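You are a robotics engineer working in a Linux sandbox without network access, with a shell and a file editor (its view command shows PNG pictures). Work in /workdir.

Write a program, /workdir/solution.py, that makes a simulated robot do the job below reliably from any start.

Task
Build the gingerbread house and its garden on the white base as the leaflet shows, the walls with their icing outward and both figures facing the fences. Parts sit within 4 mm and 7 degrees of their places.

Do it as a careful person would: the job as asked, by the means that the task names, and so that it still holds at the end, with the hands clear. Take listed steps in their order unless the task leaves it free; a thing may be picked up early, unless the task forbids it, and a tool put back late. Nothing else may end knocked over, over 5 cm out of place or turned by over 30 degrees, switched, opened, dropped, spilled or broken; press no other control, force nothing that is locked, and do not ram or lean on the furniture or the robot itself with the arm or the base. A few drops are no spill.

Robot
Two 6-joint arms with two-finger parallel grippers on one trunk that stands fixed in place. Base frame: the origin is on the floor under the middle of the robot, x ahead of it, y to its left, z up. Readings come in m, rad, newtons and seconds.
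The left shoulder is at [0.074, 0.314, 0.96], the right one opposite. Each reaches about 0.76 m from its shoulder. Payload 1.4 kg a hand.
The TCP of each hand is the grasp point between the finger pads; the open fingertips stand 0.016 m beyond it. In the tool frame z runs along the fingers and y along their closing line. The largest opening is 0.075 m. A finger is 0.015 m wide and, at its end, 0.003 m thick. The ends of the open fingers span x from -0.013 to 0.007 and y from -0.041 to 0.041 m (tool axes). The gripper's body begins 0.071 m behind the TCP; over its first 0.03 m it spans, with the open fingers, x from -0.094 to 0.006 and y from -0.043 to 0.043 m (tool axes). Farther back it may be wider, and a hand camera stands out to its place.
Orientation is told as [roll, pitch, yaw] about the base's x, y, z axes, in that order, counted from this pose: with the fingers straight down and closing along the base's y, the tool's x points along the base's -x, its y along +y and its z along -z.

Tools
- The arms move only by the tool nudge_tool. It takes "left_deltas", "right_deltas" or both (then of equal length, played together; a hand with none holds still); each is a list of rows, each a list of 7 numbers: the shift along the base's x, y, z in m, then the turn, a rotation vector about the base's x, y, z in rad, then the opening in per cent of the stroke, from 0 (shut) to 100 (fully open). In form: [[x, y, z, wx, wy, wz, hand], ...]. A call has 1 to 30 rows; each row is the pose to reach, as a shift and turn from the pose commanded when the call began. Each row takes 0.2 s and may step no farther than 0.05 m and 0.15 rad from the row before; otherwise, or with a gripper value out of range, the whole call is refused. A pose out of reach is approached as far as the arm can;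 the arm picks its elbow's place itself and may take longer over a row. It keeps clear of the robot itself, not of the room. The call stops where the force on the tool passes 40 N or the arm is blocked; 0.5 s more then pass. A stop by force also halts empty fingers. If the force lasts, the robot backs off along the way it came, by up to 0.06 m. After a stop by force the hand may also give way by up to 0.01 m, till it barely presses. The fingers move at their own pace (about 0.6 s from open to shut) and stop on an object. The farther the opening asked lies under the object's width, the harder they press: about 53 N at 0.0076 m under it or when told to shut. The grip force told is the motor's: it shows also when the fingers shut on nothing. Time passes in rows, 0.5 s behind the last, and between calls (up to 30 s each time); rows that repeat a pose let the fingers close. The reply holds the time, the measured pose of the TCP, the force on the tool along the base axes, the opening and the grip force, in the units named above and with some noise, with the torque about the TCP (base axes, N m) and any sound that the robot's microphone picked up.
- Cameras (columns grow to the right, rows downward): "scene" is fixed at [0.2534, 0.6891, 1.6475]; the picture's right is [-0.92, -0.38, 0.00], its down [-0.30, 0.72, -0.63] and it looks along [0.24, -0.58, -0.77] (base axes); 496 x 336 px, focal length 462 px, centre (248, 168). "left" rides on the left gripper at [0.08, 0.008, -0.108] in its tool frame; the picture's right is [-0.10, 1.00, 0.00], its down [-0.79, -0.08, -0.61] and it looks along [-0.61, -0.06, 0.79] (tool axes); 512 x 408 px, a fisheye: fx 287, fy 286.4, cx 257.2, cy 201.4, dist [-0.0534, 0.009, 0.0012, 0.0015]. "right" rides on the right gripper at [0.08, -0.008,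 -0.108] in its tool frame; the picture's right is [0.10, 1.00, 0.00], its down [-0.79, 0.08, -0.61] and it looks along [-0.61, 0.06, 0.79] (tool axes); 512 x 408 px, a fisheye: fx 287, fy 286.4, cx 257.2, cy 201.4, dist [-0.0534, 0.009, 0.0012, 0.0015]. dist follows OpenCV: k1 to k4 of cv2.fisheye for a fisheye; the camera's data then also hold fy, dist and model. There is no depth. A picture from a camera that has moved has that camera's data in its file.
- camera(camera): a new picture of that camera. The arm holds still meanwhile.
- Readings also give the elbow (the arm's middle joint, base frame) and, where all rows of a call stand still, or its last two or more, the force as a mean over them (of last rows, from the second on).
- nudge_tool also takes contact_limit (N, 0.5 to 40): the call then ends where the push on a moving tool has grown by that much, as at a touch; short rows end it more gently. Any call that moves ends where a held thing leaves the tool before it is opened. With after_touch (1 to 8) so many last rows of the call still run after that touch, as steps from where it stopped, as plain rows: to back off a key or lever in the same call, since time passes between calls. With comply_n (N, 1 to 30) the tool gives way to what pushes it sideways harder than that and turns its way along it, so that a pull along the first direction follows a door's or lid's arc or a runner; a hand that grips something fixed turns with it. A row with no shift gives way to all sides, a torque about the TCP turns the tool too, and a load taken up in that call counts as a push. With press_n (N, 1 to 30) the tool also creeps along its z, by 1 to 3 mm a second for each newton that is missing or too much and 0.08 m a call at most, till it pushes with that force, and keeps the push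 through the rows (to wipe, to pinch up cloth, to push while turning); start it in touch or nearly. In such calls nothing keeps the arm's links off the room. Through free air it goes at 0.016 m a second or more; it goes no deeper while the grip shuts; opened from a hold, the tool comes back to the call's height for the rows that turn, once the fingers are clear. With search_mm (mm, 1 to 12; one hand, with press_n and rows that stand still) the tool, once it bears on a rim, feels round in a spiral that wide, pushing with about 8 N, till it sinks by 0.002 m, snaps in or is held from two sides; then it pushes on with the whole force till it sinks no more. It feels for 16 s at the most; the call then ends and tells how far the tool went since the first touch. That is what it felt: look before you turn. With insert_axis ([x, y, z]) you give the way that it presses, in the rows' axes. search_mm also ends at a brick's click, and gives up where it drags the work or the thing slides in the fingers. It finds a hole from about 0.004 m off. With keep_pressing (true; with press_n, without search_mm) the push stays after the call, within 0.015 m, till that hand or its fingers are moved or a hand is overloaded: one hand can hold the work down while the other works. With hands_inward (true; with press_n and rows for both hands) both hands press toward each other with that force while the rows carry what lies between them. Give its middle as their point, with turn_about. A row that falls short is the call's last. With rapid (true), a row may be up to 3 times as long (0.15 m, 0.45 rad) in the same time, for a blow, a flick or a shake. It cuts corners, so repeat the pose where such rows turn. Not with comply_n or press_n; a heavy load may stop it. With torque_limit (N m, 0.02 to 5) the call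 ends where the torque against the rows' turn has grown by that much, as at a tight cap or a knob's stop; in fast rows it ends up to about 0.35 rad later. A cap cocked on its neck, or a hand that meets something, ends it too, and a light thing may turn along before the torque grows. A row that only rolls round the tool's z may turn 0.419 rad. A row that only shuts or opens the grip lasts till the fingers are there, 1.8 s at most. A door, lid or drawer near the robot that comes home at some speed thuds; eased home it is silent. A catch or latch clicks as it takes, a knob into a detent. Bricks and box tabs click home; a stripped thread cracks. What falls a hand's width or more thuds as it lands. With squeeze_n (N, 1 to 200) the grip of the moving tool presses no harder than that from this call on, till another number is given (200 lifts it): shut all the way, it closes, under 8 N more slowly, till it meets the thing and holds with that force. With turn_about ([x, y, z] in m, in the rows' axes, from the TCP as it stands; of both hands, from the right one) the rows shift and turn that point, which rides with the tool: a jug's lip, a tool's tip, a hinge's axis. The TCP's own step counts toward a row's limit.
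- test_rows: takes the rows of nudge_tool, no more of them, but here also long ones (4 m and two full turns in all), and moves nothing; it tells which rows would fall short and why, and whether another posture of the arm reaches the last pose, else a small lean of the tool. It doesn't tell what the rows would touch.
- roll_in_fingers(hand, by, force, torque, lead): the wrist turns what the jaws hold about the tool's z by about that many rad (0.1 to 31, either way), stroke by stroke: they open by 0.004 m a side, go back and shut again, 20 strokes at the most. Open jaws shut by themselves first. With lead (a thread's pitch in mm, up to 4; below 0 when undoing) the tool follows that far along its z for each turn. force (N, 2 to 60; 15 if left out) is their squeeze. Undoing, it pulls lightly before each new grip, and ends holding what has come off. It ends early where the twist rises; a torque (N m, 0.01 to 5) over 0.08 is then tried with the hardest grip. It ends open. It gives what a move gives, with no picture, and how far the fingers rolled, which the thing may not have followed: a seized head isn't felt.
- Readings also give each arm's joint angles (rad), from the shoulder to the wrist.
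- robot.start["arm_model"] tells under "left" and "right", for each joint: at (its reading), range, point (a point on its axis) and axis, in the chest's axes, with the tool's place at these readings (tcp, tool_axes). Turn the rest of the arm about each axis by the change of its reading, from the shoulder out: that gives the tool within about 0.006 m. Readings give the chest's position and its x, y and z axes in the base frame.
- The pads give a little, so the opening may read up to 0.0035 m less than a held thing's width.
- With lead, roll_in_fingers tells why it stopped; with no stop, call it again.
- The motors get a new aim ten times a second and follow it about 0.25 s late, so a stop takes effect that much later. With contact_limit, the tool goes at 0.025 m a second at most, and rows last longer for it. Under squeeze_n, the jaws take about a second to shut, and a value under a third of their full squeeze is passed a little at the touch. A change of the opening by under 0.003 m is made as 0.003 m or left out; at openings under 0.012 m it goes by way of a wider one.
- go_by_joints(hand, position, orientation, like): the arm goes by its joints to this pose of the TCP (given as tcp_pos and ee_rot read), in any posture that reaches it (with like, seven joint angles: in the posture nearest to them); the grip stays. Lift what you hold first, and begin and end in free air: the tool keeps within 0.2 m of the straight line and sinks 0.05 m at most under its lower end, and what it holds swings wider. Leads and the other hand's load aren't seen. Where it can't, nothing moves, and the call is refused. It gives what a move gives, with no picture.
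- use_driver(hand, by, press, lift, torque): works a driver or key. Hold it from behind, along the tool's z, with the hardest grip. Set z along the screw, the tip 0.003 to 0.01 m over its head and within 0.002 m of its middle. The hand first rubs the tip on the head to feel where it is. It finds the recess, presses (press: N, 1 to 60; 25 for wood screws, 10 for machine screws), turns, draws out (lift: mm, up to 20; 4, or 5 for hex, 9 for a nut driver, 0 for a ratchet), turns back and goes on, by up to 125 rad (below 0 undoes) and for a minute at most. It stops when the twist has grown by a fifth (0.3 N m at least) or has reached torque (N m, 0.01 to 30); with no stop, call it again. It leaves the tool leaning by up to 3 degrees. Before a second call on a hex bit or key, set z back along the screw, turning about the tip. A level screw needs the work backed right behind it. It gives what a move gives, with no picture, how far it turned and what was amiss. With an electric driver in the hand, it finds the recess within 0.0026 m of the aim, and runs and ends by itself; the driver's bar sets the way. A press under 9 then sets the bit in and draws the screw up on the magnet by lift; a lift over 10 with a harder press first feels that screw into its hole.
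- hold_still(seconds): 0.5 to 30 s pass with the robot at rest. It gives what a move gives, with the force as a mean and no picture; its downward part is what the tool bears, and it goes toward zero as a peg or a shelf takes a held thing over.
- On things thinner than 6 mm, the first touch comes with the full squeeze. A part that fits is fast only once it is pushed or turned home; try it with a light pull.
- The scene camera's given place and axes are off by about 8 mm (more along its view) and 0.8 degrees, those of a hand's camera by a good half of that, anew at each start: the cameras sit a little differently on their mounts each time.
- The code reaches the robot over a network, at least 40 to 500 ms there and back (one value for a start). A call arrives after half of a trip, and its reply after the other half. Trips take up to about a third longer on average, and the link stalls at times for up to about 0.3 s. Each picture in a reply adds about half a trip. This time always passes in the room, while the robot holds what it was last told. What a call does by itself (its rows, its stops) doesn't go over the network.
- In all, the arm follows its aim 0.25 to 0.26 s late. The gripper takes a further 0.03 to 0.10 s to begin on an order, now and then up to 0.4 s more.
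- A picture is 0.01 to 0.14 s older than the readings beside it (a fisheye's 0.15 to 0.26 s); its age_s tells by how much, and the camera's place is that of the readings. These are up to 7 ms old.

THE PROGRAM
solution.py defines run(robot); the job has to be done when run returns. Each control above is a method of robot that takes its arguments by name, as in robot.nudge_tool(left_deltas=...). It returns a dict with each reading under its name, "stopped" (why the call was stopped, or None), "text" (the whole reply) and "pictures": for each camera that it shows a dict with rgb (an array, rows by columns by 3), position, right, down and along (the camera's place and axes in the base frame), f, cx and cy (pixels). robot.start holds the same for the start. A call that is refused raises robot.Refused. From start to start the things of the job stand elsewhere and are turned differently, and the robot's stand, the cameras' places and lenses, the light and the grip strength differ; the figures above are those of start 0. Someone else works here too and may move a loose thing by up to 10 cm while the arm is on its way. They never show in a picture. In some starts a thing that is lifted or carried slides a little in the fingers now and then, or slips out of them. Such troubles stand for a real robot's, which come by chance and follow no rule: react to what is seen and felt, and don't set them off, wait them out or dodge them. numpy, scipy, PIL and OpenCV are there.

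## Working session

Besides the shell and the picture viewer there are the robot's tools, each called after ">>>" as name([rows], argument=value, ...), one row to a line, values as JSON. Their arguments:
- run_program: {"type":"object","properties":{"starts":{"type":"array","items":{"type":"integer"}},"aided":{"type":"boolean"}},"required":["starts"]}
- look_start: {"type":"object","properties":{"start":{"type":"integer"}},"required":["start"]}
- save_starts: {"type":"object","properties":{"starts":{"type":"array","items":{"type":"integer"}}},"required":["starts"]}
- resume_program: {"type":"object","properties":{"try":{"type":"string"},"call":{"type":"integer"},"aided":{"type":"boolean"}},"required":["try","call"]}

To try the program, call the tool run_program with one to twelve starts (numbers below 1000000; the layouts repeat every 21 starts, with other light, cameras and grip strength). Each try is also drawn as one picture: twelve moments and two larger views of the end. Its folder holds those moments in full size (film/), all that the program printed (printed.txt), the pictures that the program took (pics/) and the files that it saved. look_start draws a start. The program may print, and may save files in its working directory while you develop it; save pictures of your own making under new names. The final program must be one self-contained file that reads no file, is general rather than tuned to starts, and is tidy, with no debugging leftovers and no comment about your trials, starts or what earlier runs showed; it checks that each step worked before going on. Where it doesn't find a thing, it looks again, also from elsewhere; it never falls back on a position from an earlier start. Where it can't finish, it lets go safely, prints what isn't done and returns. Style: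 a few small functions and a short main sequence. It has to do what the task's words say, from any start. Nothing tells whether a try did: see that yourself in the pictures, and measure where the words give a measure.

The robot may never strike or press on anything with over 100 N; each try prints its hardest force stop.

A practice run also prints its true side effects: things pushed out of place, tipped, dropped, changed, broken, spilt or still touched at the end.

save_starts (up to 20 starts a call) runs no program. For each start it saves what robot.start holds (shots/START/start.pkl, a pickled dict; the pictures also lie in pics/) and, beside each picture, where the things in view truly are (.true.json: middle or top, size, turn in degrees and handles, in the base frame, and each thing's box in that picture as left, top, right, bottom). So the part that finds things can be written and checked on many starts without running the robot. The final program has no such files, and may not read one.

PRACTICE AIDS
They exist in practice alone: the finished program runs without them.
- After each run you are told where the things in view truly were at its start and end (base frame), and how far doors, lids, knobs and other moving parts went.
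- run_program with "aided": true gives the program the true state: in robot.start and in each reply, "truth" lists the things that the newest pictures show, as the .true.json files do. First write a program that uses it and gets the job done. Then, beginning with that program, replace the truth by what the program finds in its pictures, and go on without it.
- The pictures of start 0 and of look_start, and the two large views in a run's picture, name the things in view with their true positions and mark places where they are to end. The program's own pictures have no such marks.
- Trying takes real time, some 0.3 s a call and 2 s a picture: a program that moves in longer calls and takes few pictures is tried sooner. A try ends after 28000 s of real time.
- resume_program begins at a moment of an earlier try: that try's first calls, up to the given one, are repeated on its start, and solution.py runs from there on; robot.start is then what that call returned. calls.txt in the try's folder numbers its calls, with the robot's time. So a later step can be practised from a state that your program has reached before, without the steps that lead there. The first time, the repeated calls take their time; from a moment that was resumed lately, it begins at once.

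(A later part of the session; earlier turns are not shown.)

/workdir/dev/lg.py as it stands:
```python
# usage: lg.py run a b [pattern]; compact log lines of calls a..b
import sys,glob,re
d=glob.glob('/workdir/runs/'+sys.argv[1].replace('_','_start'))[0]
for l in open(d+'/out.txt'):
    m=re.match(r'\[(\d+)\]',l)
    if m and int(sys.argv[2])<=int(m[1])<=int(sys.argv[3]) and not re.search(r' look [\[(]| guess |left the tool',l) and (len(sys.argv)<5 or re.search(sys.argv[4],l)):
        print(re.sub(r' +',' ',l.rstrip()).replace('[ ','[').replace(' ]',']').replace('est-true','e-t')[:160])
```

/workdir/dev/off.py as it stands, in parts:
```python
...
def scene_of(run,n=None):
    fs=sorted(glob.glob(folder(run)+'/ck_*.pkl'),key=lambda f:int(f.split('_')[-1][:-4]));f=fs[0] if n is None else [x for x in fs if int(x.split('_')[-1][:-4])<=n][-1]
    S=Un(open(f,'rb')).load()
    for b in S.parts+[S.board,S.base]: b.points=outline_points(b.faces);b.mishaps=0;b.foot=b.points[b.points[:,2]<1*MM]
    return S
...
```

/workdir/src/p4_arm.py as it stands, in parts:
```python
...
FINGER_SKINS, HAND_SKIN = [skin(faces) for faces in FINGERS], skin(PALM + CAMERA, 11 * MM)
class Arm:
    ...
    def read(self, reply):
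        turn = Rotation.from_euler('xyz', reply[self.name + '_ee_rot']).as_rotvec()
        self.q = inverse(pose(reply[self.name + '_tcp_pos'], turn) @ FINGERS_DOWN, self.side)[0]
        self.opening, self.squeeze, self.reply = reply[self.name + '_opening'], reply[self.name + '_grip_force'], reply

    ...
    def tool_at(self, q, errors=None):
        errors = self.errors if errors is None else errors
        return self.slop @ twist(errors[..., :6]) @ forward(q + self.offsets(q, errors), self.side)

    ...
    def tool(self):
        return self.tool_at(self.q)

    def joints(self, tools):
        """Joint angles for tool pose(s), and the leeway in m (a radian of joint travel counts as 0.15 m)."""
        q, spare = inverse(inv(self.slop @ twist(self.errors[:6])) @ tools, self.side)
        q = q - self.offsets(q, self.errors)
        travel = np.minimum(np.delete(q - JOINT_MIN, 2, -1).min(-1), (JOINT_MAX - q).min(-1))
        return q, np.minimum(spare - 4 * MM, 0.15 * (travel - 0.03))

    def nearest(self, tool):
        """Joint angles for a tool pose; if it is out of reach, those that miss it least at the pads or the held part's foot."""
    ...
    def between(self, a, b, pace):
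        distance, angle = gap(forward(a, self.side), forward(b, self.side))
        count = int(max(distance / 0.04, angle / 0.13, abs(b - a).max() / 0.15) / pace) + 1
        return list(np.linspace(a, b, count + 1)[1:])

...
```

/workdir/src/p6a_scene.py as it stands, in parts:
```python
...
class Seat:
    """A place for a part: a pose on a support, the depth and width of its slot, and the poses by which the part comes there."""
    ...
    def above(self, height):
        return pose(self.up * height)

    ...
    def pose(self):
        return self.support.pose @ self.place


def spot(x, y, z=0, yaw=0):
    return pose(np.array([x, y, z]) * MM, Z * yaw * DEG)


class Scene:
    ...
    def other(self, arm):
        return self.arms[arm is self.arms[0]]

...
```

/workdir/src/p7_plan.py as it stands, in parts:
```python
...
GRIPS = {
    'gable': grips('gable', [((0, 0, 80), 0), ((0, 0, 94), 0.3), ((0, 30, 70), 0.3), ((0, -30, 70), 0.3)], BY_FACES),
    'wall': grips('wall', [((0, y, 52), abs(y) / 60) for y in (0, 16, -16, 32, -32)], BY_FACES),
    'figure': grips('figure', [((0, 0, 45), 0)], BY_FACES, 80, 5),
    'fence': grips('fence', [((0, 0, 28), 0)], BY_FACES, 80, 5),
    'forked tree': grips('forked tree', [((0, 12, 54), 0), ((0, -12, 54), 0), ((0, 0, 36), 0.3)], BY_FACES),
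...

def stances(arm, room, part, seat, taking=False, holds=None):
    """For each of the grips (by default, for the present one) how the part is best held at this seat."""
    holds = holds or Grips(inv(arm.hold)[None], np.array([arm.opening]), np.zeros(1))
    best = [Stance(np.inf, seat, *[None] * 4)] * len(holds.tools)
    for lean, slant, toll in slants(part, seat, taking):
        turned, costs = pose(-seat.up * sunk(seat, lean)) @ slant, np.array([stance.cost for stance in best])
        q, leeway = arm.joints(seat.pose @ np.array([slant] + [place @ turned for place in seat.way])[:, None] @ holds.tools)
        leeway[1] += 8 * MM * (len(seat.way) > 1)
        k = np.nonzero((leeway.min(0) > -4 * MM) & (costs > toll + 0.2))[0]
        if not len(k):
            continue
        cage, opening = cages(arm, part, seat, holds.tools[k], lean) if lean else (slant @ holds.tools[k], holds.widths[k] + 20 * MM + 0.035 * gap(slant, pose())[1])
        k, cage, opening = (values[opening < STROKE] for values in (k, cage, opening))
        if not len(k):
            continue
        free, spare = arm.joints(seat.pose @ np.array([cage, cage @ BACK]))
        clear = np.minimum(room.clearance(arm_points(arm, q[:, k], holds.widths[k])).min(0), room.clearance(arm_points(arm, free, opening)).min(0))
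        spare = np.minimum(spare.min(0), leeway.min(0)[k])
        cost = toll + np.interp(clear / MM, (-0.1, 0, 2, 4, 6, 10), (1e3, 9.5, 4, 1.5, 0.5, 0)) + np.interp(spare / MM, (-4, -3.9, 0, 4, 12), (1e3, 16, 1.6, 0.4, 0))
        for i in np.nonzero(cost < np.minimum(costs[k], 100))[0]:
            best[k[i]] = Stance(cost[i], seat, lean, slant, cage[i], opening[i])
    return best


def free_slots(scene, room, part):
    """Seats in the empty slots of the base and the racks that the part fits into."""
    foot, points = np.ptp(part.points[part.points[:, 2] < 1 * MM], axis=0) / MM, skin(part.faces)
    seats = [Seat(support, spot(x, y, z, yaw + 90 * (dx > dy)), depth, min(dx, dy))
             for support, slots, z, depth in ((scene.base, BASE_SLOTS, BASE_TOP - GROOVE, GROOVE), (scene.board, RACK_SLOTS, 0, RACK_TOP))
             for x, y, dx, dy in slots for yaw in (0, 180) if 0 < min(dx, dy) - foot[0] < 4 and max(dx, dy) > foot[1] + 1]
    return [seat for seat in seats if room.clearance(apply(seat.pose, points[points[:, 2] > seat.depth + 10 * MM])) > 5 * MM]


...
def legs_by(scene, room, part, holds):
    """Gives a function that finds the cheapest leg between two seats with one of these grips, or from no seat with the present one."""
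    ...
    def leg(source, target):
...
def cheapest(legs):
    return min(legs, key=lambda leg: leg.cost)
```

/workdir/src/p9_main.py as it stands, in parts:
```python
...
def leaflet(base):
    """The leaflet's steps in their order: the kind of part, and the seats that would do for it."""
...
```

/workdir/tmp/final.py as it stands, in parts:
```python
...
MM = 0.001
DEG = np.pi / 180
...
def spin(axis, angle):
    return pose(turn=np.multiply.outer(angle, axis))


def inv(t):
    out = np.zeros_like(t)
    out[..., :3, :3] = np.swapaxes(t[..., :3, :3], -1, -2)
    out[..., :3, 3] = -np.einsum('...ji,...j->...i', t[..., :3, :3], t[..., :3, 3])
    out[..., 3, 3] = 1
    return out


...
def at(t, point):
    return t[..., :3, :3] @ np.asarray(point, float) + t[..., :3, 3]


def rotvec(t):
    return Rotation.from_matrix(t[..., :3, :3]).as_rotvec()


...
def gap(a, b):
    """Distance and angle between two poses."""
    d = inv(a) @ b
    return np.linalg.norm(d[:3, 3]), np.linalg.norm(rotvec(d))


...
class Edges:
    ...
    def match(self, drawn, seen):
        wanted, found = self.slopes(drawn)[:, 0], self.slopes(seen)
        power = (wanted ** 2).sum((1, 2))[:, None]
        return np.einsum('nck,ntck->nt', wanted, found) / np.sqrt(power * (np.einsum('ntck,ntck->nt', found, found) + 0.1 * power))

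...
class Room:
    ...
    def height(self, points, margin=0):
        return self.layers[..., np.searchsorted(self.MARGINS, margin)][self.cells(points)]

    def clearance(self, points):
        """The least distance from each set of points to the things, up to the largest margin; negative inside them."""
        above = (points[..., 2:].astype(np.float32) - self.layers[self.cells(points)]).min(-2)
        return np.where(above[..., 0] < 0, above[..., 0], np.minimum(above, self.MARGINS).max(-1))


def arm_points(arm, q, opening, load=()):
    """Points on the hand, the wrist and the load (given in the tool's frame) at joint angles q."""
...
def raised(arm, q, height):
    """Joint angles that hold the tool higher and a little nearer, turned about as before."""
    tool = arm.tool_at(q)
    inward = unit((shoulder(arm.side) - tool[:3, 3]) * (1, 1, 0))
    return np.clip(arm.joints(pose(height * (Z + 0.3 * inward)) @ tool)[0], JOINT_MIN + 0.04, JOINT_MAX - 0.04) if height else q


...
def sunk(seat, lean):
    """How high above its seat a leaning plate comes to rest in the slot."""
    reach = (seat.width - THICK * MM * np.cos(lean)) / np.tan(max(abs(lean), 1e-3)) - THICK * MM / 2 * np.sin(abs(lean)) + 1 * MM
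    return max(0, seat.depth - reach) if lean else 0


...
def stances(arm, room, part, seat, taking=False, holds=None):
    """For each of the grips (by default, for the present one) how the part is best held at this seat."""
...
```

```bash
cd /workdir; python3 dev/lg.py 044_301 160 262 | cut -c1-150 | grep -v "stir\|cage\|lifted\|CHECK" | head -50; cat tmp/f3.py; cat tmp/c1.py
```

```text
[160] hold 0.82 0.81 4.6 N [0.4 0.6 0.] [0.1 -0.2 -0.2] | e-t [-13.2 -5.9 -0.7] yaw 0.8 tilt 3/3
[160] stance 0.9 > 1.0 lean 3
[166] hold 0.83 4.2 N [0.5 0.3 0.4] [0. -0.3 -0.2] | e-t [-13.1 -6.3 0.4] yaw 0.3 tilt 3/3
[166] hover [0.4 0.1 10.5] [0.1 -0.4 -0.]
[169] hold 0.87 4.1 N [0.6 -0.2 0.4] [-0.1 -0.3 -0.1] | e-t [-13.7 -6.5 -1.1] yaw 0.3 tilt 3/3
[169] down [-0.1 -0. -0.1] [-0. -0.4 -0.]
[170] home [-1.4 -0.7 -0.1] [-0. -0.5 -0.]
[177] placed 0.90 off 0.16 [0.7 -0.1 -0.4] [-0.1 -1.1 0.1] | e-t [-13.5 -5.9 -0.4] yaw 0.4 tilt 1/0
[177] wall [0. -16. 52.] l c4.1 tilt 9 camdn lean 0/-6 open 27/26 to [35. 44.]
[183] rest 0.60 [-0.5 -0.2 -0.1] [-0.1 -0.7 -0.1] | e-t [-15.8 -6.3 -0.1] yaw 0.1 tilt 1/0
[186] pinch 26.9 > 6.6 mm 4.0 N 1.0 s
[195] hold 0.34 0.37 4.1 N [-0. -0.7 2.8] [-2. 0.1 0.1] | e-t [-12.9 -6.8 0.8] yaw 0.7 tilt 6/6
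[198] hold 0.52 4.1 N [-0.1 -2. 2.9] [-1.9 0.1 0.4] | e-t [-13.9 -6.5 0.6] yaw 1.0 tilt 7/6
[198] stance 0.7 > 0.8 lean -3
[200] STOPPED stopped in row 1 (left hand): the force on the tool passed its limit at 40 N (the readings are from after the stop); the commanded pose 
[201] MISHAP the left arm was stopped: stopped in row 1 (left hand): the force on the tool passed its limit at 40 N (the readings are from after the s
[201] wall [-0. -16. 49.] l c6.1 tilt 11 camdn lean 0/0 open 26/26 to [20. 245.]
[210] hold 0.28 0.28 4.4 N [-0.1 -2. 2.9] [-1.9 0.1 0.4] | e-t [-13.7 0.5 -4.6] yaw 1.4 tilt 0/20
[213] hold 0.24 0.48 4.4 N [0.2 15.1 8.9] [17.6 -0.5 0.2] | e-t [-13.7 -5.9 0.4] yaw 1.0 tilt 20/20
[213] stance 0.0 > 0.0 lean 0.0
[217] hold 0.68 3.6 N [-0.1 15. 9.1] [17.7 -0.4 0.2] | e-t [-13.2 -5.8 -0.2] yaw 0.2 tilt 0/1
[217] hover [-1. 0.3 16.8] [0.5 0.1 0.1]
[220] hold 0.54 0.58 4.3 N [-0.4 15.1 8.8] [17.5 -0.1 0.1] | e-t [-13.4 -4.9 -0.2] yaw 0.1 tilt 0/1
[220] down [-1.9 0.3 1.8] [0.2 0.3 -0.]
[221] home [-2. 0.4 0.8] [0.2 0.5 -0.]
[225] placed 0.65 off 0.22 [-0.7 0.3 -1.2] [0.1 -0.4 -0.5] | e-t [-14.2 -5.1 -1.2] yaw -0.3 tilt 0/0
[225] wall [0. 0. 52.] l c3.6 tilt 20 camdn lean 0/-3 open 27/25 to [35. 44.]
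[231] rest 0.52 [-1.2 0.9 -1.2] [0. 0. -0.6] | e-t [-14. -5.7 -1.2] yaw -0.4 tilt 0/0
[236] pinch 26.9 > 6.6 mm 3.7 N 2.8 s
[237] MISHAP the left arm has no free way
[237] wall [0. 0. 52.] l c6.0 tilt 19 camdn lean 0/0 open 26/26 to [75. 245.]
[242] hold 0.65 0.70 3.6 N [-0.6 -0.4 -1.] [-0.8 0.1 -0.4] | e-t [-12.7 -5.3 -1.3] yaw -0.2 tilt 1/0
[242] stance 0.0 > 0.0 lean 0.0
[247] hold 0.60 4.0 N [-0.8 -0.5 0.1] [-0.4 0.2 -0.6] | e-t [-12.5 -5.3 -1.2] yaw 0.2 tilt 0/1
[247] hover [-1.7 -0.2 16.8] [0.3 -0. 0.]
[247] stance 0.0 > 0.0 lean 0.0
[251] hold 0.72 3.9 N [-0.8 -0.5 0.3] [-0.3 0.2 -0.6] | e-t [-12.9 -4.5 -0.5] yaw 0.2 tilt 0/1
[251] hover [-0.1 -1. 15.5] [0.3 -0.2 -0.]
[254] hold 0.54 0.57 4.3 N [-0.4 -0.4 0.1] [-0.3 0.1 -1.1] | e-t [-13.1 -4.7 -0.6] yaw -0.3 tilt 1/1
[254] down [-0.9 -0.7 1.4] [0.3 -0.4 -0.5]
[255] home [-1.3 -0.4 0.4] [0.2 -0.2 -0.4]
[259] placed 0.62 off 0.33 [-1.2 -0.7 -1.1] [-0.2 -0.1 -0.1] | e-t [-13. -5.1 -1.1] yaw 0.0 tilt 0/0
[259] wall [0. 0. 52.] l c3.4 tilt 20 camdn lean 0/0 open 27/27 to [35. 44.]
exec(open('/workdir/dev/off.py').read())
exec('def desc'+open('/workdir/dev/harness.py').read().split('def desc')[1].split('def score')[0])
for run,n in (('042_267',342),('042_257',460),('042_256',284),('042_268',350),('042_271',380),('042_269',315),('042_254',500),('042_264',350)):
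    S=scene_of(run,n);part=S.parts[13];t=time.time()
    if not part.seat: continue
    l=plan(S,part,leaflet(S.base)[6][1]);print(run,part.middle*1e3,desc(l) if l.cost<1e9 else 'inf',l.width,'%.0f s'%(time.time()-t))
import pickle,sys,glob,numpy as np
np.set_printoptions(precision=3,suppress=True,linewidth=200)
d=glob.glob('/workdir/runs/'+sys.argv[1].replace('_','_start'))[0]
SH,LOG=pickle.load(open(d+'/log.pkl','rb'))
for n,kw,r in LOG:
    if int(sys.argv[2])<=n<=int(sys.argv[3]):
        k=[a for a in kw if 'deltas' in a]
        h=k[0][:-7] if k else kw['hand']
        print(n,h,len(kw[k[0]]) if k else 'pin',np.array(kw[k[0]][-1]) if k else '', 'tcp',r[h+'_tcp_pos'],'q',r[h+'_joint angles'],'F',r[h+'_wrist_force'],r[h+'_grip_force'])
        t=r['text'].split('\n')[0]; print('   ',t[:400])
```

```bash
cd /workdir; cat > tmp/h1.py <<'EOF'
exec(open('/workdir/dev/off.py').read())
def say(*a): print(*a)
for run,n,k in (('044_303',406,3),('044_307',167,2),('044_301',237,3)):
    S=scene_of(run,n);arm=[a for a in S.arms if a.part][0];part=arm.part;other=S.other(arm)
    print(run,'other',other.q-other.parked)
    for seat in leaflet(S.base)[k][1]:
        st=stances(arm,S.room(),part,seat)[0];print(' cost',st.cost,st.lean)
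        if st.cost>100: continue
        T=seat.pose@seat.way[0]@spin(Y,st.lean)@inv(arm.hold);goal=arm.nearest(T)
        print('  q',arm.q*10,'goal',goal*10,'miss',gap(T,arm.tool_at(goal)),'leeway',arm.joints(T)[1]*1e3)
        room=S.room(shunned=arm_points(other,other.q,other.opening,other.load()))
        load=arm.load();load=np.vstack([load, load - arm.tool[2, :3] * 12 * MM])
        print('  ends',room.clearance(arm_points(arm,np.array([arm.q,goal]),arm.opening,load))*1e3)
        for first,last,middle in ((0,0,0),(.03,.03,0),(.07,.07,0),(.12,.12,0),(.12,.12,.14),(.07,0,.06)):
            a, b = raised(arm, arm.q, first), raised(arm, goal, last)
            path = [a, raised(arm, (a + b) / 2, middle), b, goal]
            steps = np.array([q for p, r in zip([arm.q, *path], path) for q in arm.between(p, r, 0.25)])
            P=arm_points(arm, steps, arm.opening, load);clear = room.clearance(P);i=clear.argmin();j=(P[i,:,2]-room.height(P[i])).argmin()
            print('   ',first,last,middle,'min %.0f at %d/%d'%(clear.min()*1e3,i,len(steps)),'pt',j,len(HAND_SKIN),len(HAND_SKIN)+len(load),at(inv(S.base.pose),P[i,j])*1e3)
EOF
python3 tmp/h1.py; python3 tmp/c1.py 044_301 196 201 | cut -c1-330
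```

```text
044_303 other [ 0. -0. -0. -0. -0.  0.]
 cost 0.9111111111111111 -0.05235987755982989
  q [ 7.6 11.9  6.2  6.6 12.3 -7.5] goal [ 4.4  8.8  9.9  5.3 16.1 -0.5] miss (np.float64(6.455057037211844e-05), np.float64(0.00026902447176284594)) leeway 32.80465826443712
  ends [9.8 0. ]
    0 0 0 min -22 at 33/38 pt 829 567 935 [-10.5  28.6  71.6]
    0.03 0.03 0 min -21 at 42/44 pt 829 567 935 [-9.5 14.9 83.5]
    0.07 0.07 0 min -11 at 49/52 pt 829 567 935 [-11.4  14.1  93.6]
    0.12 0.12 0 min -10 at 59/62 pt 829 567 935 [-10.3  14.6  94.8]
    0.12 0.12 0.14 min -10 at 61/64 pt 829 567 935 [-10.3  14.6  94.8]
    0.07 0 0.06 min -22 at 42/45 pt 829 567 935 [-9.8 19.4 79.6]
 cost 2.500941104022179 0.05235987755982989
  q [ 7.6 11.9  6.2  6.6 12.3 -7.5] goal [ 5.  11.6  4.2 10.7 21.4  9.1] miss (np.float64(6.725544013373699e-06), np.float64(0.00011765196115258848)) leeway -1.822926991400072
  ends [9.8 0. ]
    0 0 0 min -4 at 60/69 pt 839 567 935 [-12.7  69.5  68.6]
    0.03 0.03 0 min -37 at 68/75 pt 847 567 935 [-10.1  23.5  60.8]
    0.07 0.07 0 min -34 at 74/82 pt 853 567 935 [-12.6  -0.   83.5]
    0.12 0.12 0 min -1 at 81/89 pt 853 567 935 [-12.3   1.3 116.5]
    0.12 0.12 0.14 min -1 at 83/91 pt 853 567 935 [-12.3   1.3 116.5]
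    0.07 0 0.06 min -6 at 59/79 pt 855 567 935 [-12.1  66.8  68.7]
044_307 other [-0. -0.  0. -0.  0. -0.]
 cost 3.523275090778551 0.20943951023931956
  q [ -1.    8.3  12.2  11.3   8.6 -16.7] goal [ 5.  11.   5.9  8.7 20.5  9.8] miss (np.float64(5.546705837302561e-06), np.float64(2.344335451681511e-05)) leeway 3.786419096429853
  ends [16.6  6. ]
    0 0 0 min -50 at 66/76 pt 855 567 935 [-10.    2.8  65.2]
    0.03 0.03 0 min -21 at 70/82 pt 855 567 935 [-14.8   0.4  96.4]
    0.07 0.07 0 min 6 at 88/89 pt 841 567 935 [ 60.1 -25.1  76.8]
    0.12 0.12 0 min 3 at 90/98 pt 906 567 935 [-11.6 -13.1 116. ]
    0.12 0.12 0.14 min 3 at 89/97 pt 906 567 935 [-11.6 -13.1 116. ]
    0.07 0 0.06 min -31 at 75/84 pt 855 567 935 [-10.3  -1.8  84.4]
 cost 1.5874313077685627 0.10471975511965978
  q [ -1.    8.3  12.2  11.3   8.6 -16.7] goal [ 4.4 11.9  4.2  8.1 14.7  0.8] miss (np.float64(0.00018575954282816325), np.float64(0.002782090573117865)) leeway -2.8597372664823615
  ends [16.6  0. ]
    0 0 0 min 0 at 40/50 pt 829 567 935 [62.   6.9 57.7]
    0.03 0.03 0 min -35 at 50/55 pt 857 567 935 [-13.3  -1.9  80.7]
    0.07 0.07 0 min -32 at 54/63 pt 847 567 935 [-16.5  -1.7  83.5]
    0.12 0.12 0 min -24 at 68/70 pt 861 567 935 [-15.  -11.4  83.1]
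    0.12 0.12 0.14 min -24 at 68/70 pt 861 567 935 [-15.  -11.4  83.1]
    0.07 0 0.06 min -30 at 53/57 pt 861 567 935 [-9.4  6.7 81.7]
044_301 other [ 0. -0.  0. -0.  0.  0.]
 cost 0.4111111111111111 -0.05235987755982989
  q [  2.2   5.9  15.4   8.4  12.3 -13.5] goal [ 6.7 10.   6.2 12.3 18.6 11.4] miss (np.float64(0.0004061746955574333), np.float64(0.0015767545235466222)) leeway 4.815122383038276
  ends [15.8  2. ]
    0 0 0 min -23 at 66/70 pt 829 567 935 [-10.2  24.1  75.2]
    0.03 0.03 0 min -12 at 73/76 pt 829 567 935 [-10.4  16.6  91. ]
    0.07 0.07 0 min -24 at 81/83 pt 829 567 935 [-11.4  17.6  79.2]
    0.12 0.12 0 min -20 at 87/89 pt 829 567 935 [-9.7 16.2 84.5]
    0.12 0.12 0.14 min -20 at 87/89 pt 829 567 935 [-9.7 16.2 84.5]
    0.07 0 0.06 min -15 at 73/77 pt 829 567 935 [-11.8  25.3  81.3]
 cost 0.0 0.0
  q [  2.2   5.9  15.4   8.4  12.3 -13.5] goal [ 6.6  9.1  7.9  9.9 16.2  1.6] miss (np.float64(0.00038705384263377726), np.float64(0.001508543349322137)) leeway 15.16713644719048
  ends [15.8  2. ]
    0 0 0 min 2 at 35/44 pt 861 567 935 [76.4 51.6 65.8]
    0.03 0.03 0 min 2 at 49/50 pt 861 567 935 [76.4 14.5 75.9]
    0.07 0.07 0 min 2 at 57/58 pt 861 567 935 [76.4 14.5 75.9]
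    0.12 0.12 0 min 2 at 68/69 pt 861 567 935 [76.4 14.5 75.9]
    0.12 0.12 0.14 min 2 at 72/73 pt 861 567 935 [76.4 14.5 75.9]
    0.07 0 0.06 min 2 at 49/51 pt 861 567 935 [76.4 14.5 75.9]
196 right 17 [-0.036 -0.001  0.019  0.111  0.732 -0.754 53.333] tcp [0.4346, -0.1839, 0.977] q [0.12, 0.291, 0.0, 1.553, 1.0, 0.953, -0.822] F [-0.5, -1.0, -0.6] 0.1
    clock: 607.4
199 left 13 [ 0.002 -0.005 -0.002  0.053 -0.004 -0.     8.667] tcp [0.4944, -0.0533, 0.8985] q [0.66, 1.089, 0.0, 0.506, 1.227, 1.73, 1.14] F [-28.6, 22.6, -11.8] 3.9
    clock: 613.0
200 left 14 [-0.    -0.001 -0.058  0.004  0.004  0.     8.667] tcp [0.4908, -0.0493, 0.8807] q [0.658, 1.119, 0.0, 0.513, 1.236, 1.73, 1.14] F [7.8, -6.1, -0.1] 3.9
    clock: 613.7
201 left pin  tcp [0.4869, -0.0471, 0.8708] q [0.658, 1.136, 0.0, 0.511, 1.25, 1.73, 1.14] F [6.3, -4.9, 1.6] 4.3
    clock: 614.5
```

```bash
cd /workdir; cat > tmp/h2.py <<'EOF'
exec(open('/workdir/dev/off.py').read())
for run,n,k in (('044_307',248,3),('044_307',309,3),('044_308',175,2),('043_276',182,2),('043_276',223,2),('043_283',194,2),('043_283',277,3)):
    S=scene_of(run,n);arm=[a for a in S.arms if a.part][0];part=arm.part;room=S.room();print(run,n,arm.name)
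    for seat in leaflet(S.base)[k][1]:
        for lean in (0,6,-6,12):
            T=seat.pose@np.array([seat.above(sunk(seat,lean*DEG))]+seat.way)@spin(Y,lean*DEG)@inv(arm.hold);q,l=arm.joints(T)
            print('  lean',lean,'leeway',l*1e3,'clear',room.clearance(arm_points(arm,q,arm.opening))*1e3,'q',q[np.argmin(l)]*10) if l.min()>-0.014 else 0
EOF
python3 tmp/h2.py; python3 tmp/c1.py 044_307 306 314 | cut -c1-260; grep -A6 "^\[309\] MISHAP" runs/044_start307/out.txt | cut -c1-160
```

```text
044_307 248 left
  lean 0 leeway [  6.2 -12.9   2.9   1.4] clear [10. 24. 16. 16.] q [ 3.8 12.4  2.5 11.4 15.3 -0.4]
  lean 6 leeway [ -6.7 -10.5   5.1 -10.8] clear [10.  24.  10.4 16. ] q [ 4.2 13.4  2.5 11.2 18.6  3.9]
044_307 309 left
044_308 175 left
043_276 182 left
  lean 6 leeway [-2.9 -4.5  8.9 -6.2] clear [ 5.8 24.  10.  10. ] q [ 7.  13.8  2.3  9.3 19.1  6.3]
  lean 12 leeway [14.1 -0.6 12.4 11.5] clear [ 6. 24. 10. 10.] q [ 5.9 11.7  4.6  8.1 14.5  2.2]
043_276 223 left
043_283 194 left
  lean 12 leeway [ 23.5 -10.2   4.   20.9] clear [ 4.  24.   2.4 10. ] q [ 7.4 12.6  2.4 11.3 21.4 11.4]
  lean 6 leeway [ 6.3  4.3 18.3  2.8] clear [ 4.6 24.  10.  11.1] q [ 7.3 12.1  5.6  7.  19.3  6.2]
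  lean 12 leeway [23.5  8.5 22.2 20.9] clear [ 4. 24. 10. 10.] q [ 6.1 10.5  6.8  6.4 14.8  2.1]
043_283 277 left
  lean 0 leeway [  3.8 -13.3   2.8  -1.2] clear [10. 24. 10. 16.] q [ 5.9 12.3  2.5 11.1 16.1  0.5]
  lean -6 leeway [ 19.  -11.5   4.4  14.6] clear [10. 24. 10. 16.] q [ 5.5 12.3  2.5 11.  15.   0.7]
307 left 30 [-0.005 -0.013 -0.002  0.007  0.003 -0.419  8.667] tcp [0.6112, 0.0775, 0.8473] q [0.38, 1.094, 0.0, 0.738, 0.761, 1.567, 0.035] F [0.0, 0.0, 0.2] 4.0
    clock: 973.8
308 left 30 [ 0.002 -0.     0.074  0.005 -0.048 -0.08   8.667] tcp [0.6093, 0.0765, 0.8977] q [0.377, 1.155, 0.0, 0.419, 1.026, 1.525, -0.052] F [0.6, -1.1, -2.2] 3.8
    clock: 980.7
309 left 4 [ 0.    -0.001 -0.008 -0.008  0.011  0.002  8.667] tcp [0.6106, 0.0759, 0.9027] q [0.377, 1.141, 0.0, 0.431, 1.016, 1.524, -0.052] F [-3.6, 0.5, -1.6] 3.6
    clock: 982.4
310 right 28 [-0.33  -0.457  0.069 -0.146  0.969 -1.895 53.333] tcp [0.2407, -0.5001, 0.9937] q [-0.726, 0.096, 0.0, 1.669, 1.363, 1.573, -0.731] F [-1.2, 0.4, -0.3] 0.1
    clock: 991.4
311 left 30 [-0.096  0.196  0.087 -0.136  0.142  1.689  8.667] tcp [0.5167, 0.2688, 0.9887] q [0.115, 0.7, 0.0, 0.829, 1.47, 1.948, 1.346] F [4.7, -0.9, 1.3] 4.0
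    clock: 999.0
312 left 20 [ 0.007  0.038 -0.145  0.066  0.021  0.346  8.667] tcp [0.5183, 0.3115, 0.8862] q [0.058, 0.757, 0.0, 1.15, 1.236, 2.051, 1.676] F [0.9, -0.2, 2.1] 0.1
    clock: 1002.5
313 left pin  tcp [0.5182, 0.3108, 0.8869] q [0.059, 0.756, 0.0, 1.148, 1.237, 2.049, 1.676] F [0.1, 0.0, 0.8] 0.1
    clock: 1003.6
314 left 1 [ 0.002 -0.001  0.004  0.001 -0.013 -0.003 35.6  ] tcp [0.5183, 0.3099, 0.887] q [0.061, 0.756, 0.0, 1.148, 1.237, 2.049, 1.677] F [-3.6, 0.7, -1.5] 0.1
    clock: 1004.6
[309] MISHAP the wall does not go into its place
[309] CHECKPOINT put real 1936 cpu 203 clock 982
[309] wall [ 1. 17. 50.] l c7.3 tilt 27 camdn lean 0/0 open 26/26 to [-90. 245.]
[312] STOPPED stopped in row 14 (left hand): the held thing left the tool; the commanded pose is now the measured one
[313] MISHAP the wall is lost
[317]   look [174 178] [251 432]  
[319]   look [132 145] [626 811]  
```

```bash
cd /workdir; for x in 044_306:356 044_308:184; do r=${x%%:*}; n=${x##*:}; echo "== $x"; grep -v "look" runs/${r/_/_start}/out.txt | grep -B7 -A4 "^\[$n\] MISHAP" | cut -c1-150; done; cat > tmp/s1.py <<'EOF'
# real losses: a stop 'left the tool' with no squeeze after it
import pickle,glob,numpy as np,re
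np.set_printoptions(precision=3,suppress=True,linewidth=200)
for d in sorted(glob.glob('/workdir/runs/0[34]*')):
    try: SH,LOG=pickle.load(open(d+'/log.pkl','rb'))
    except Exception: continue
    out=open(d+'/out.txt').read().split('\n');prev={}
    for n,kw,r in LOG:
        k=[a for a in kw if 'deltas' in a]
        if not k: continue
        h=k[0][:-7]
        if r['stopped'] and 'left the tool' in r['stopped'] and r[h+'_grip_force']<1.0 and h in prev and prev[h][h+'_grip_force']>2:
            cur=[l for l in out if re.match(r'\[\d+\] [a-z ]+ \[.*cam',l) and int(l[1:l.index(']')])<n]
            print(d[-12:],n,cur[-1][:22] if cur else '',r['stopped'][11:17],'of',len(kw[k[0]]),'t %.0f'%r['clock'],'from',np.array(prev[h][h+'_tcp_pos']),'to',np.array(r[h+'_tcp_pos']),'open',r[h+'_opening'],prev[h][h+'_opening'],'F',r[h+'_grip_force'])
        prev[h]=r
EOF
python3 tmp/s1.py
```

```text
== 044_306:356
[343]   hover [-0.4 -3.8  3.8] [ 0.1 -0.  -0.1] 
[344]   again [ 1.8 -0.2  0.9] [ 0.4 -0.2 -0.4] 
[346]   home [0.1 0.3 0.9] [ 0.3 -0.4 -0.4] 
[350]   placed 0.76 off 0.39 [-1.5 -0.2  0.4] [-0.6  0.1 -0.3] | est-true [-0.6 13.7  0.1] yaw 1.1 tilt 41/40
[350] CHECKPOINT put real 2075 cpu 269 clock 993
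[350] roof [ 0.  0. 18.] r c3.0 tilt  3 camdn lean 0/0 open 40/40 to [ 35. -30.]
[356]   rest 0.21 [-0.8 -8.8  0.3] [0.2 0.1 2.6] | est-true [-10.   33.5  -0.4] yaw 1.2 tilt 0/0
[356] MISHAP the roof is lost
[361]   guess 0.94 [   0.4 -269.3    0.3] [-0.   0.7 92.1] | est-true [ 4.9 14.   0.3] yaw 0.9 tilt 1/0
[361] CHECKPOINT put real 2119 cpu 275 clock 1023
[361] roof [ 0.  0. 18.] r c3.0 tilt  4 camdn lean 0/0 open 40/40 to [ 35. -30.]
[367]   rest 0.95 [-0.2  0.1 -0.8] [-0.6 -0.3  0. ] | est-true [ 4.7 13.7 -0.5] yaw 0.9 tilt 0/0
== 044_308:184
[175]   stance 0.4 > 8.9 lean -6
[175] MISHAP the wall has shifted in the fingers
[175] CHECKPOINT put real 1121 cpu 127 clock 516
[175] wall [-0.  1. 55.] l c6.6 tilt 19 camdn lean 0/0 open 26/26 to [-90. 245.]
[181]   hold 0.66 3.6 N [ 0.2  1.  -3.9] [ 0.5 -0.1  0. ] | est-true [ 7.7 -3.3  0.4] yaw 1.2 tilt 1/1
[181]   stance 0.0 > 0.0 lean 0.0
[183] STOPPED stopped in row 10 (left hand): the held thing left the tool; the commanded pose is now the measured one
[184] MISHAP the wall is lost
[191]   in slot 0.84 [ 0.  -1.2 -0.4] [-0.3  5.5  0.1] | est-true [ 7.7 -3.2 -0.5] yaw 1.0 tilt 6/5
[191] CHECKPOINT put real 1261 cpu 148 clock 593
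[191] wall [ 0.  0. 52.] l c4.1 tilt 29 camdn lean 0/-3 open 27/25 to [35. 44.]
[196]   rest 0.55 [ 0.2 -1.3 -0.5] [-0.3  5.7  0. ] | est-true [ 7.4 -3.1 -0.6] yaw 0.9 tilt 6/5
/035_start11 166 [156] roof [ 0.  0. 18 row 6  of 6 t 428 from [ 0.566 -0.234  0.773] to [ 0.565 -0.233  0.799] open 0.0179 0.0187 F 0.1
038_start226 72  row 5  of 5 t 194 from [0.468 0.023 0.788] to [0.439 0.019 0.792] open 0.0127 0.0162 F 0.0
039_start219 406 [363] wall [ 0. 16. 52 row 4  of 10 t 1175 from [ 0.612 -0.053  0.835] to [ 0.614 -0.052  0.847] open 0.0059 0.0105 F 0.0
040_start249 151 [142] wall [ 0.  0. 52 row 6  of 7 t 412 from [0.421 0.19  0.815] to [0.423 0.19  0.853] open 0.0059 0.0066 F 0.1
043_start291 354 [343] roof [ 0.  0. 19 row 6  of 6 t 929 from [ 0.595 -0.297  0.777] to [ 0.593 -0.298  0.8  ] open 0.0179 0.0187 F 0.1
044_start307 312 [309] wall [ 1. 17. 50 row 14 of 20 t 1002 from [0.517 0.269 0.989] to [0.518 0.311 0.886] open 0.006 0.0067 F 0.1
044_start308 183 [175] wall [-0.  1. 55 row 10 of 11 t 566 from [0.421 0.247 0.839] to [0.42  0.246 0.834] open 0.0061 0.0067 F 0.0
```

```bash
cd /workdir; cat > tmp/h3.py <<'EOF'
exec(open('/workdir/dev/off.py').read())
import re
src=open('/workdir/src/p7_plan.py').read().replace("        leeway[1] += 8 * MM * (len(seat.way) > 1)\n","")
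old=stances;exec(src[src.index('def stances'):src.index('def free_slots')]);new=stances
def seats(S,side,ways): return [Seat(S.base,spot(35,44.5*side,8,-90*side),14,8,way) for way in ways]
W={'top':[[spot(12,0,80,t),spot(12,0,22,t),spot(0,0,24)] for t in(28,-28)],
   's28':[[spot(-55,0,36,t),spot(12,0,22,t),spot(0,0,24)] for t in(28,-28)],
   's36':[[spot(-58,0,36,t),spot(16,0,22,t),spot(0,0,24)] for t in(36,-36)]}
runs=sorted(glob.glob('/workdir/runs/04[34]_*'))[int(sys.argv[1])::2]
for d in runs:
    run=d[-12:].replace('start','');L=open(d+'/out.txt').read().split('\n')
    ns=[int(l[1:l.index(']')]) for l in L if re.match(r'\[\d+\] wall \[',l)]
    if not ns: continue
    S=scene_of(run,ns[0]);line=run+' L%2d'%(int(run[4:])%21)
    for side in(-1,1):
        line+=' |'
        for k,ways in W.items():
            stances=old if k=='top' else new
            best=[]
            for part in S.parts[3:4]:
                room=S.room(part);leg=legs_by(S,room,part,GRIPS['wall']);best.append(cheapest(leg(part.seat,g) for g in seats(S,side,ways)))
            b=cheapest(best);line+=' %s %4.1f/%4.1f%s'%(k,b.cost,b.target.cost,b.arm.name[0])
    print(line,flush=True)
EOF
(python3 tmp/h3.py 0 > tmp/h3a.txt & python3 tmp/h3.py 1 > tmp/h3b.txt; wait); sort -k2,3 tmp/h3a.txt tmp/h3b.txt
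```

```text
043_273 L 0 | top  5.9/ 2.4l s28  9.3/ 5.4l s36  9.1/ 5.2l | top  4.4/ 0.9l s28  4.3/ 1.2l s36  4.4/ 0.9l
044_294 L 0 | top  6.5/ 2.6l s28  7.7/ 3.8l s36  6.9/ 3.0l | top  4.2/ 0.5l s28  4.2/ 0.5l s36  4.2/ 0.5l
044_295 L 1 | top 14.9/11.1l s28 27.0/23.2l s36  inf/ infl | top  3.8/ 0.2r s28  3.8/ 0.2r s36  3.8/ 0.2r
043_275 L 2 | top 11.5/ 8.0l s28 21.9/18.5l s36  inf/ infl | top  3.1/ 0.0r s28  3.1/ 0.0r s36  3.1/ 0.0r
043_276 L 3 | top  9.3/ 5.8l s28 17.1/13.3l s36 23.7/19.9l | top  5.6/ 1.1l s28  5.3/ 1.6l s36  5.4/ 0.9l
043_277 L 4 | top  8.5/ 5.0l s28 14.8/11.2l s36 14.8/11.2l | top  3.9/ 0.5l s28  3.6/ 0.2l s36  3.6/ 0.2l
043_278 L 5 | top 21.0/17.2l s28 24.8/21.1l s36  inf/ infl | top  5.5/ 1.2l s28  5.2/ 0.9l s36  5.5/ 1.2l
044_300 L 6 | top  4.4/ 1.0l s28  5.3/ 1.8l s36  4.7/ 1.3l | top  4.1/ 0.8l s28  4.0/ 0.6l s36  4.1/ 0.0r
044_301 L 7 | top  4.3/ 0.9l s28  4.7/ 1.2l s36  4.5/ 1.0l | top  4.1/ 0.7l s28  3.7/ 0.4l s36  3.8/ 0.5l
044_302 L 8 | top  4.2/ 0.7l s28  7.9/ 4.1l s36  7.9/ 4.1l | top  3.4/ 0.0l s28  3.4/ 0.0l s36  3.4/ 0.0l
043_282 L 9 | top  inf/ infl s28  inf/ infl s36  inf/ infl | top  6.8/ 0.9r s28  6.9/ 1.0r s36  6.9/ 1.0r
044_303 L 9 | top  inf/ infl s28  inf/ infl s36  inf/ infl | top  6.8/ 0.7r s28  6.8/ 0.7r s36  6.8/ 0.7r
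043_283 L10 | top  8.5/ 5.0l s28 11.2/ 7.6l s36 11.2/ 7.6l | top  4.3/ 0.6l s28  4.0/ 0.3l s36  4.0/ 0.3l
044_305 L11 | top  3.4/ 0.1l s28  4.4/ 0.9l s36  4.4/ 0.9l | top  3.0/ 0.0l s28  3.0/ 0.0l s36  3.0/ 0.0l
044_306 L12 | top 13.1/ 9.3l s28 20.6/16.9l s36 25.0/21.2l | top  5.6/ 2.2l s28  4.5/ 1.2l s36  5.3/ 2.0l
043_286 L13 | top  5.1/ 1.6l s28  8.4/ 4.5l s36  8.4/ 4.5l | top  4.3/ 1.2l s28  3.7/ 0.4l s36  3.8/ 0.5l
044_307 L13 | top  5.3/ 1.6l s28  5.9/ 2.0l s36  5.9/ 2.0l | top  4.0/ 0.9l s28  3.5/ 0.1l s36  3.6/ 0.2l
044_308 L14 | top  4.4/ 0.9l s28  4.8/ 1.3l s36  4.7/ 1.3l | top  3.5/ 0.1l s28  3.0/ 0.0l s36  3.1/ 0.0l
043_288 L15 | top  3.4/ 0.0l s28  3.7/ 0.4l s36  3.9/ 0.5l | top  3.0/ 0.0l s28  3.0/ 0.0l s36  3.0/ 0.0l
044_310 L16 | top  9.9/ 6.2l s28 17.2/13.5l s36  inf/ infl | top  4.3/ 0.6l s28  4.3/ 0.5l s36  4.3/ 0.5l
043_290 L17 | top  4.3/ 0.8l s28  5.7/ 1.9l s36  5.7/ 1.9l | top  3.4/ 0.0l s28  3.2/ 0.2l s36  3.3/ 0.3l
043_291 L18 | top  7.3/ 3.5l s28 14.8/11.2l s36 14.8/11.2l | top  4.7/ 0.2l s28  4.5/ 0.0l s36  4.5/ 0.0l
044_313 L19 | top 16.2/12.9l s28 27.0/23.2l s36  inf/ infl | top  4.2/ 0.1r s28  4.4/ 0.2r s36  4.5/ 0.3r
```

```bash
cd /workdir; python3 - <<'EOF'
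s=open('tmp/h3.py').read()
i=s.index("W={");j=s.index("runs=")
s=s[:i]+'''W={'top':[[spot(12,0,80,t),spot(12,0,22,t),spot(0,0,24)] for t in(28,-28)],
   'l28':[[spot(12,0,108,t)@spin(Y,l*DEG),spot(12,0,22,t),spot(0,0,24)] for t in(28,-28) for l in (0,20)],
   'l34':[[spot(15,0,112,t)@spin(Y,l*DEG),spot(15,0,22,t),spot(0,0,24)] for t in(34,-34) for l in (0,20)],
   'no':[[spot(15,0,22,t),spot(0,0,24)] for t in(34,-34)]}
'''+s[j:]
s=s.replace("b.arm.name[0])","b.arm.name[0])+('%+d'%np.sign(rotvec(b.target.seat.way[1])[2])+' '+str(round((b.target.lean or 0)/DEG)) if k=='l34' else '')")
open('tmp/h3.py','w').write(s)
EOF
(python3 tmp/h3.py 0 > tmp/h3a.txt & python3 tmp/h3.py 1 > tmp/h3b.txt; wait); sed 's/L /L0/' tmp/h3a.txt tmp/h3b.txt | sort -k2,2 
```

```text
043_273 L00 | top  5.9/ 2.4l l28  8.3/ 4.4l l34  8.3/ 4.4l-1 -3 no  5.9/ 2.4l | top  4.4/ 0.9l l28  4.4/ 0.9l l34  4.4/ 0.9l-1 -3 no  4.4/ 0.9l
044_294 L00 | top  6.5/ 2.6l l28  6.5/ 2.6l l34  6.5/ 2.6l-1 -6 no  6.5/ 2.6l | top  4.2/ 0.5l l28  4.2/ 0.5l l34  4.2/ 0.5l-1 0 no  4.2/ 0.5l
044_295 L01 | top 14.9/11.1l l28 14.9/11.1l l34 14.9/11.1l+1 21 no 14.9/11.1l | top  3.8/ 0.2r l28  3.8/ 0.2r l34  3.8/ 0.2r+1 0 no  3.8/ 0.2r
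043_275 L02 | top 11.5/ 8.0l l28 11.2/ 7.4l l34 11.5/ 8.0l-1 9 no 11.5/ 8.0l | top  3.1/ 0.0r l28  3.1/ 0.0r l34  3.1/ 0.0r+1 0 no  3.1/ 0.0r
043_276 L03 | top  9.3/ 5.8l l28  9.3/ 5.8l l34 12.0/ 8.3l+1 18 no  9.3/ 5.8l | top  5.6/ 1.1l l28  6.4/ 0.5r l34  6.4/ 0.5r+1 0 no  5.4/ 0.9l
043_277 L04 | top  8.5/ 5.0l l28  8.5/ 5.0l l34  9.2/ 5.9l+1 15 no  8.5/ 5.0l | top  3.9/ 0.5l l28  5.5/ 2.1l l34  6.5/ 3.1l+1 -15 no  3.6/ 0.2l
043_278 L05 | top 21.0/17.2l l28 21.0/17.2l l34 21.0/17.2l+1 24 no 21.0/17.2l | top  5.5/ 1.2l l28  7.6/ 3.4l l34  6.5/ 2.3l-1 0 no  5.4/ 1.1l
044_300 L06 | top  4.4/ 1.0l l28  4.4/ 1.0l l34  4.4/ 1.0l-1 -3 no  4.4/ 1.0l | top  4.1/ 0.8l l28  4.1/ 0.0r l34  4.1/ 0.0r+1 0 no  4.1/ 0.8l
044_301 L07 | top  4.3/ 0.9l l28  4.3/ 0.9l l34  4.3/ 0.9l-1 3 no  4.3/ 0.9l | top  4.1/ 0.7l l28  4.2/ 0.7r l34  4.2/ 0.7r+1 0 no  3.8/ 0.4l
044_302 L08 | top  4.2/ 0.7l l28  4.2/ 0.7l l34  4.2/ 0.7l-1 0 no  4.2/ 0.7l | top  3.4/ 0.0l l28  4.4/ 1.3l l34  4.1/ 0.8l-1 0 no  3.4/ 0.0l
043_282 L09 | top  inf/ infl l28  inf/ infl l34  inf/ infl+1 0 no  inf/ infl | top  6.8/ 0.9r l28  6.8/ 0.9r l34  6.8/ 0.9r+1 -3 no  6.8/ 0.9r
044_303 L09 | top  inf/ infl l28  inf/ infl l34  inf/ infl+1 0 no  inf/ infl | top  6.8/ 0.7r l28  6.8/ 0.7r l34  6.8/ 0.7r+1 0 no  6.8/ 0.7r
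043_283 L10 | top  8.5/ 5.0l l28  8.5/ 5.0l l34  9.4/ 6.0l-1 6 no  8.5/ 5.0l | top  4.3/ 0.6l l28  6.2/ 2.5l l34  6.8/ 3.1l+1 -15 no  4.0/ 0.3l
044_305 L11 | top  3.4/ 0.1l l28  3.4/ 0.1l l34  3.4/ 0.1l-1 0 no  3.4/ 0.1l | top  3.0/ 0.0l l28  3.0/ 0.0l l34  3.0/ 0.0l-1 0 no  3.0/ 0.0l
044_306 L12 | top 13.1/ 9.3l l28 13.1/ 9.3l l34 13.1/ 9.3l+1 18 no 13.1/ 9.3l | top  5.6/ 2.2l l28  6.8/ 0.9r l34  6.8/ 0.9r+1 -3 no  5.0/ 1.6l
043_286 L13 | top  5.1/ 1.6l l28  5.6/ 2.1l l34  6.1/ 2.6l-1 0 no  5.1/ 1.6l | top  4.3/ 1.2l l28  4.4/ 0.9l l34  4.4/ 0.9l-1 -3 no  3.8/ 0.4l
044_307 L13 | top  5.3/ 1.6l l28  5.8/ 2.3l l34  5.9/ 2.0l-1 -9 no  5.2/ 1.5l | top  4.0/ 0.9l l28  4.2/ 0.5l l34  4.0/ 0.9l-1 -3 no  3.5/ 0.2l
044_308 L14 | top  4.4/ 0.9l l28  4.4/ 0.9l l34  4.4/ 0.9l-1 -3 no  4.4/ 0.9l | top  3.5/ 0.1l l28  3.5/ 0.1l l34  3.5/ 0.1l-1 0 no  3.0/ 0.0l
043_288 L15 | top  3.4/ 0.0l l28  3.4/ 0.0l l34  3.4/ 0.1l-1 0 no  3.4/ 0.0l | top  3.0/ 0.0l l28  3.0/ 0.0l l34  3.0/ 0.0l-1 0 no  3.0/ 0.0l
044_310 L16 | top  9.9/ 6.2l l28  9.5/ 5.8l l34 13.4/ 9.7l+1 18 no 13.4/ 9.7l | top  4.3/ 0.6l l28  5.1/ 1.1l l34  5.0/ 0.9l-1 -3 no  4.3/ 0.5l
043_290 L17 | top  4.3/ 0.8l l28  4.3/ 0.8l l34  4.3/ 0.8l-1 0 no  4.3/ 0.8l | top  3.4/ 0.0l l28  3.5/ 0.1l l34  3.4/ 0.1l-1 0 no  3.3/ 0.3l
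043_291 L18 | top  7.3/ 3.5l l28  7.3/ 3.5l l34  7.3/ 3.5l-1 -3 no  7.3/ 3.5l | top  4.7/ 0.2l l28  4.9/ 0.9r l34  4.9/ 0.9r+1 -3 no  4.5/ 0.0l
044_313 L19 | top 16.2/12.9l l28 16.2/12.9l l34 19.9/16.1l+1 21 no 19.9/16.1l | top  4.2/ 0.1r l28  4.2/ 0.1r l34  4.2/ 0.1r+1 0 no  4.2/ 0.1r
```

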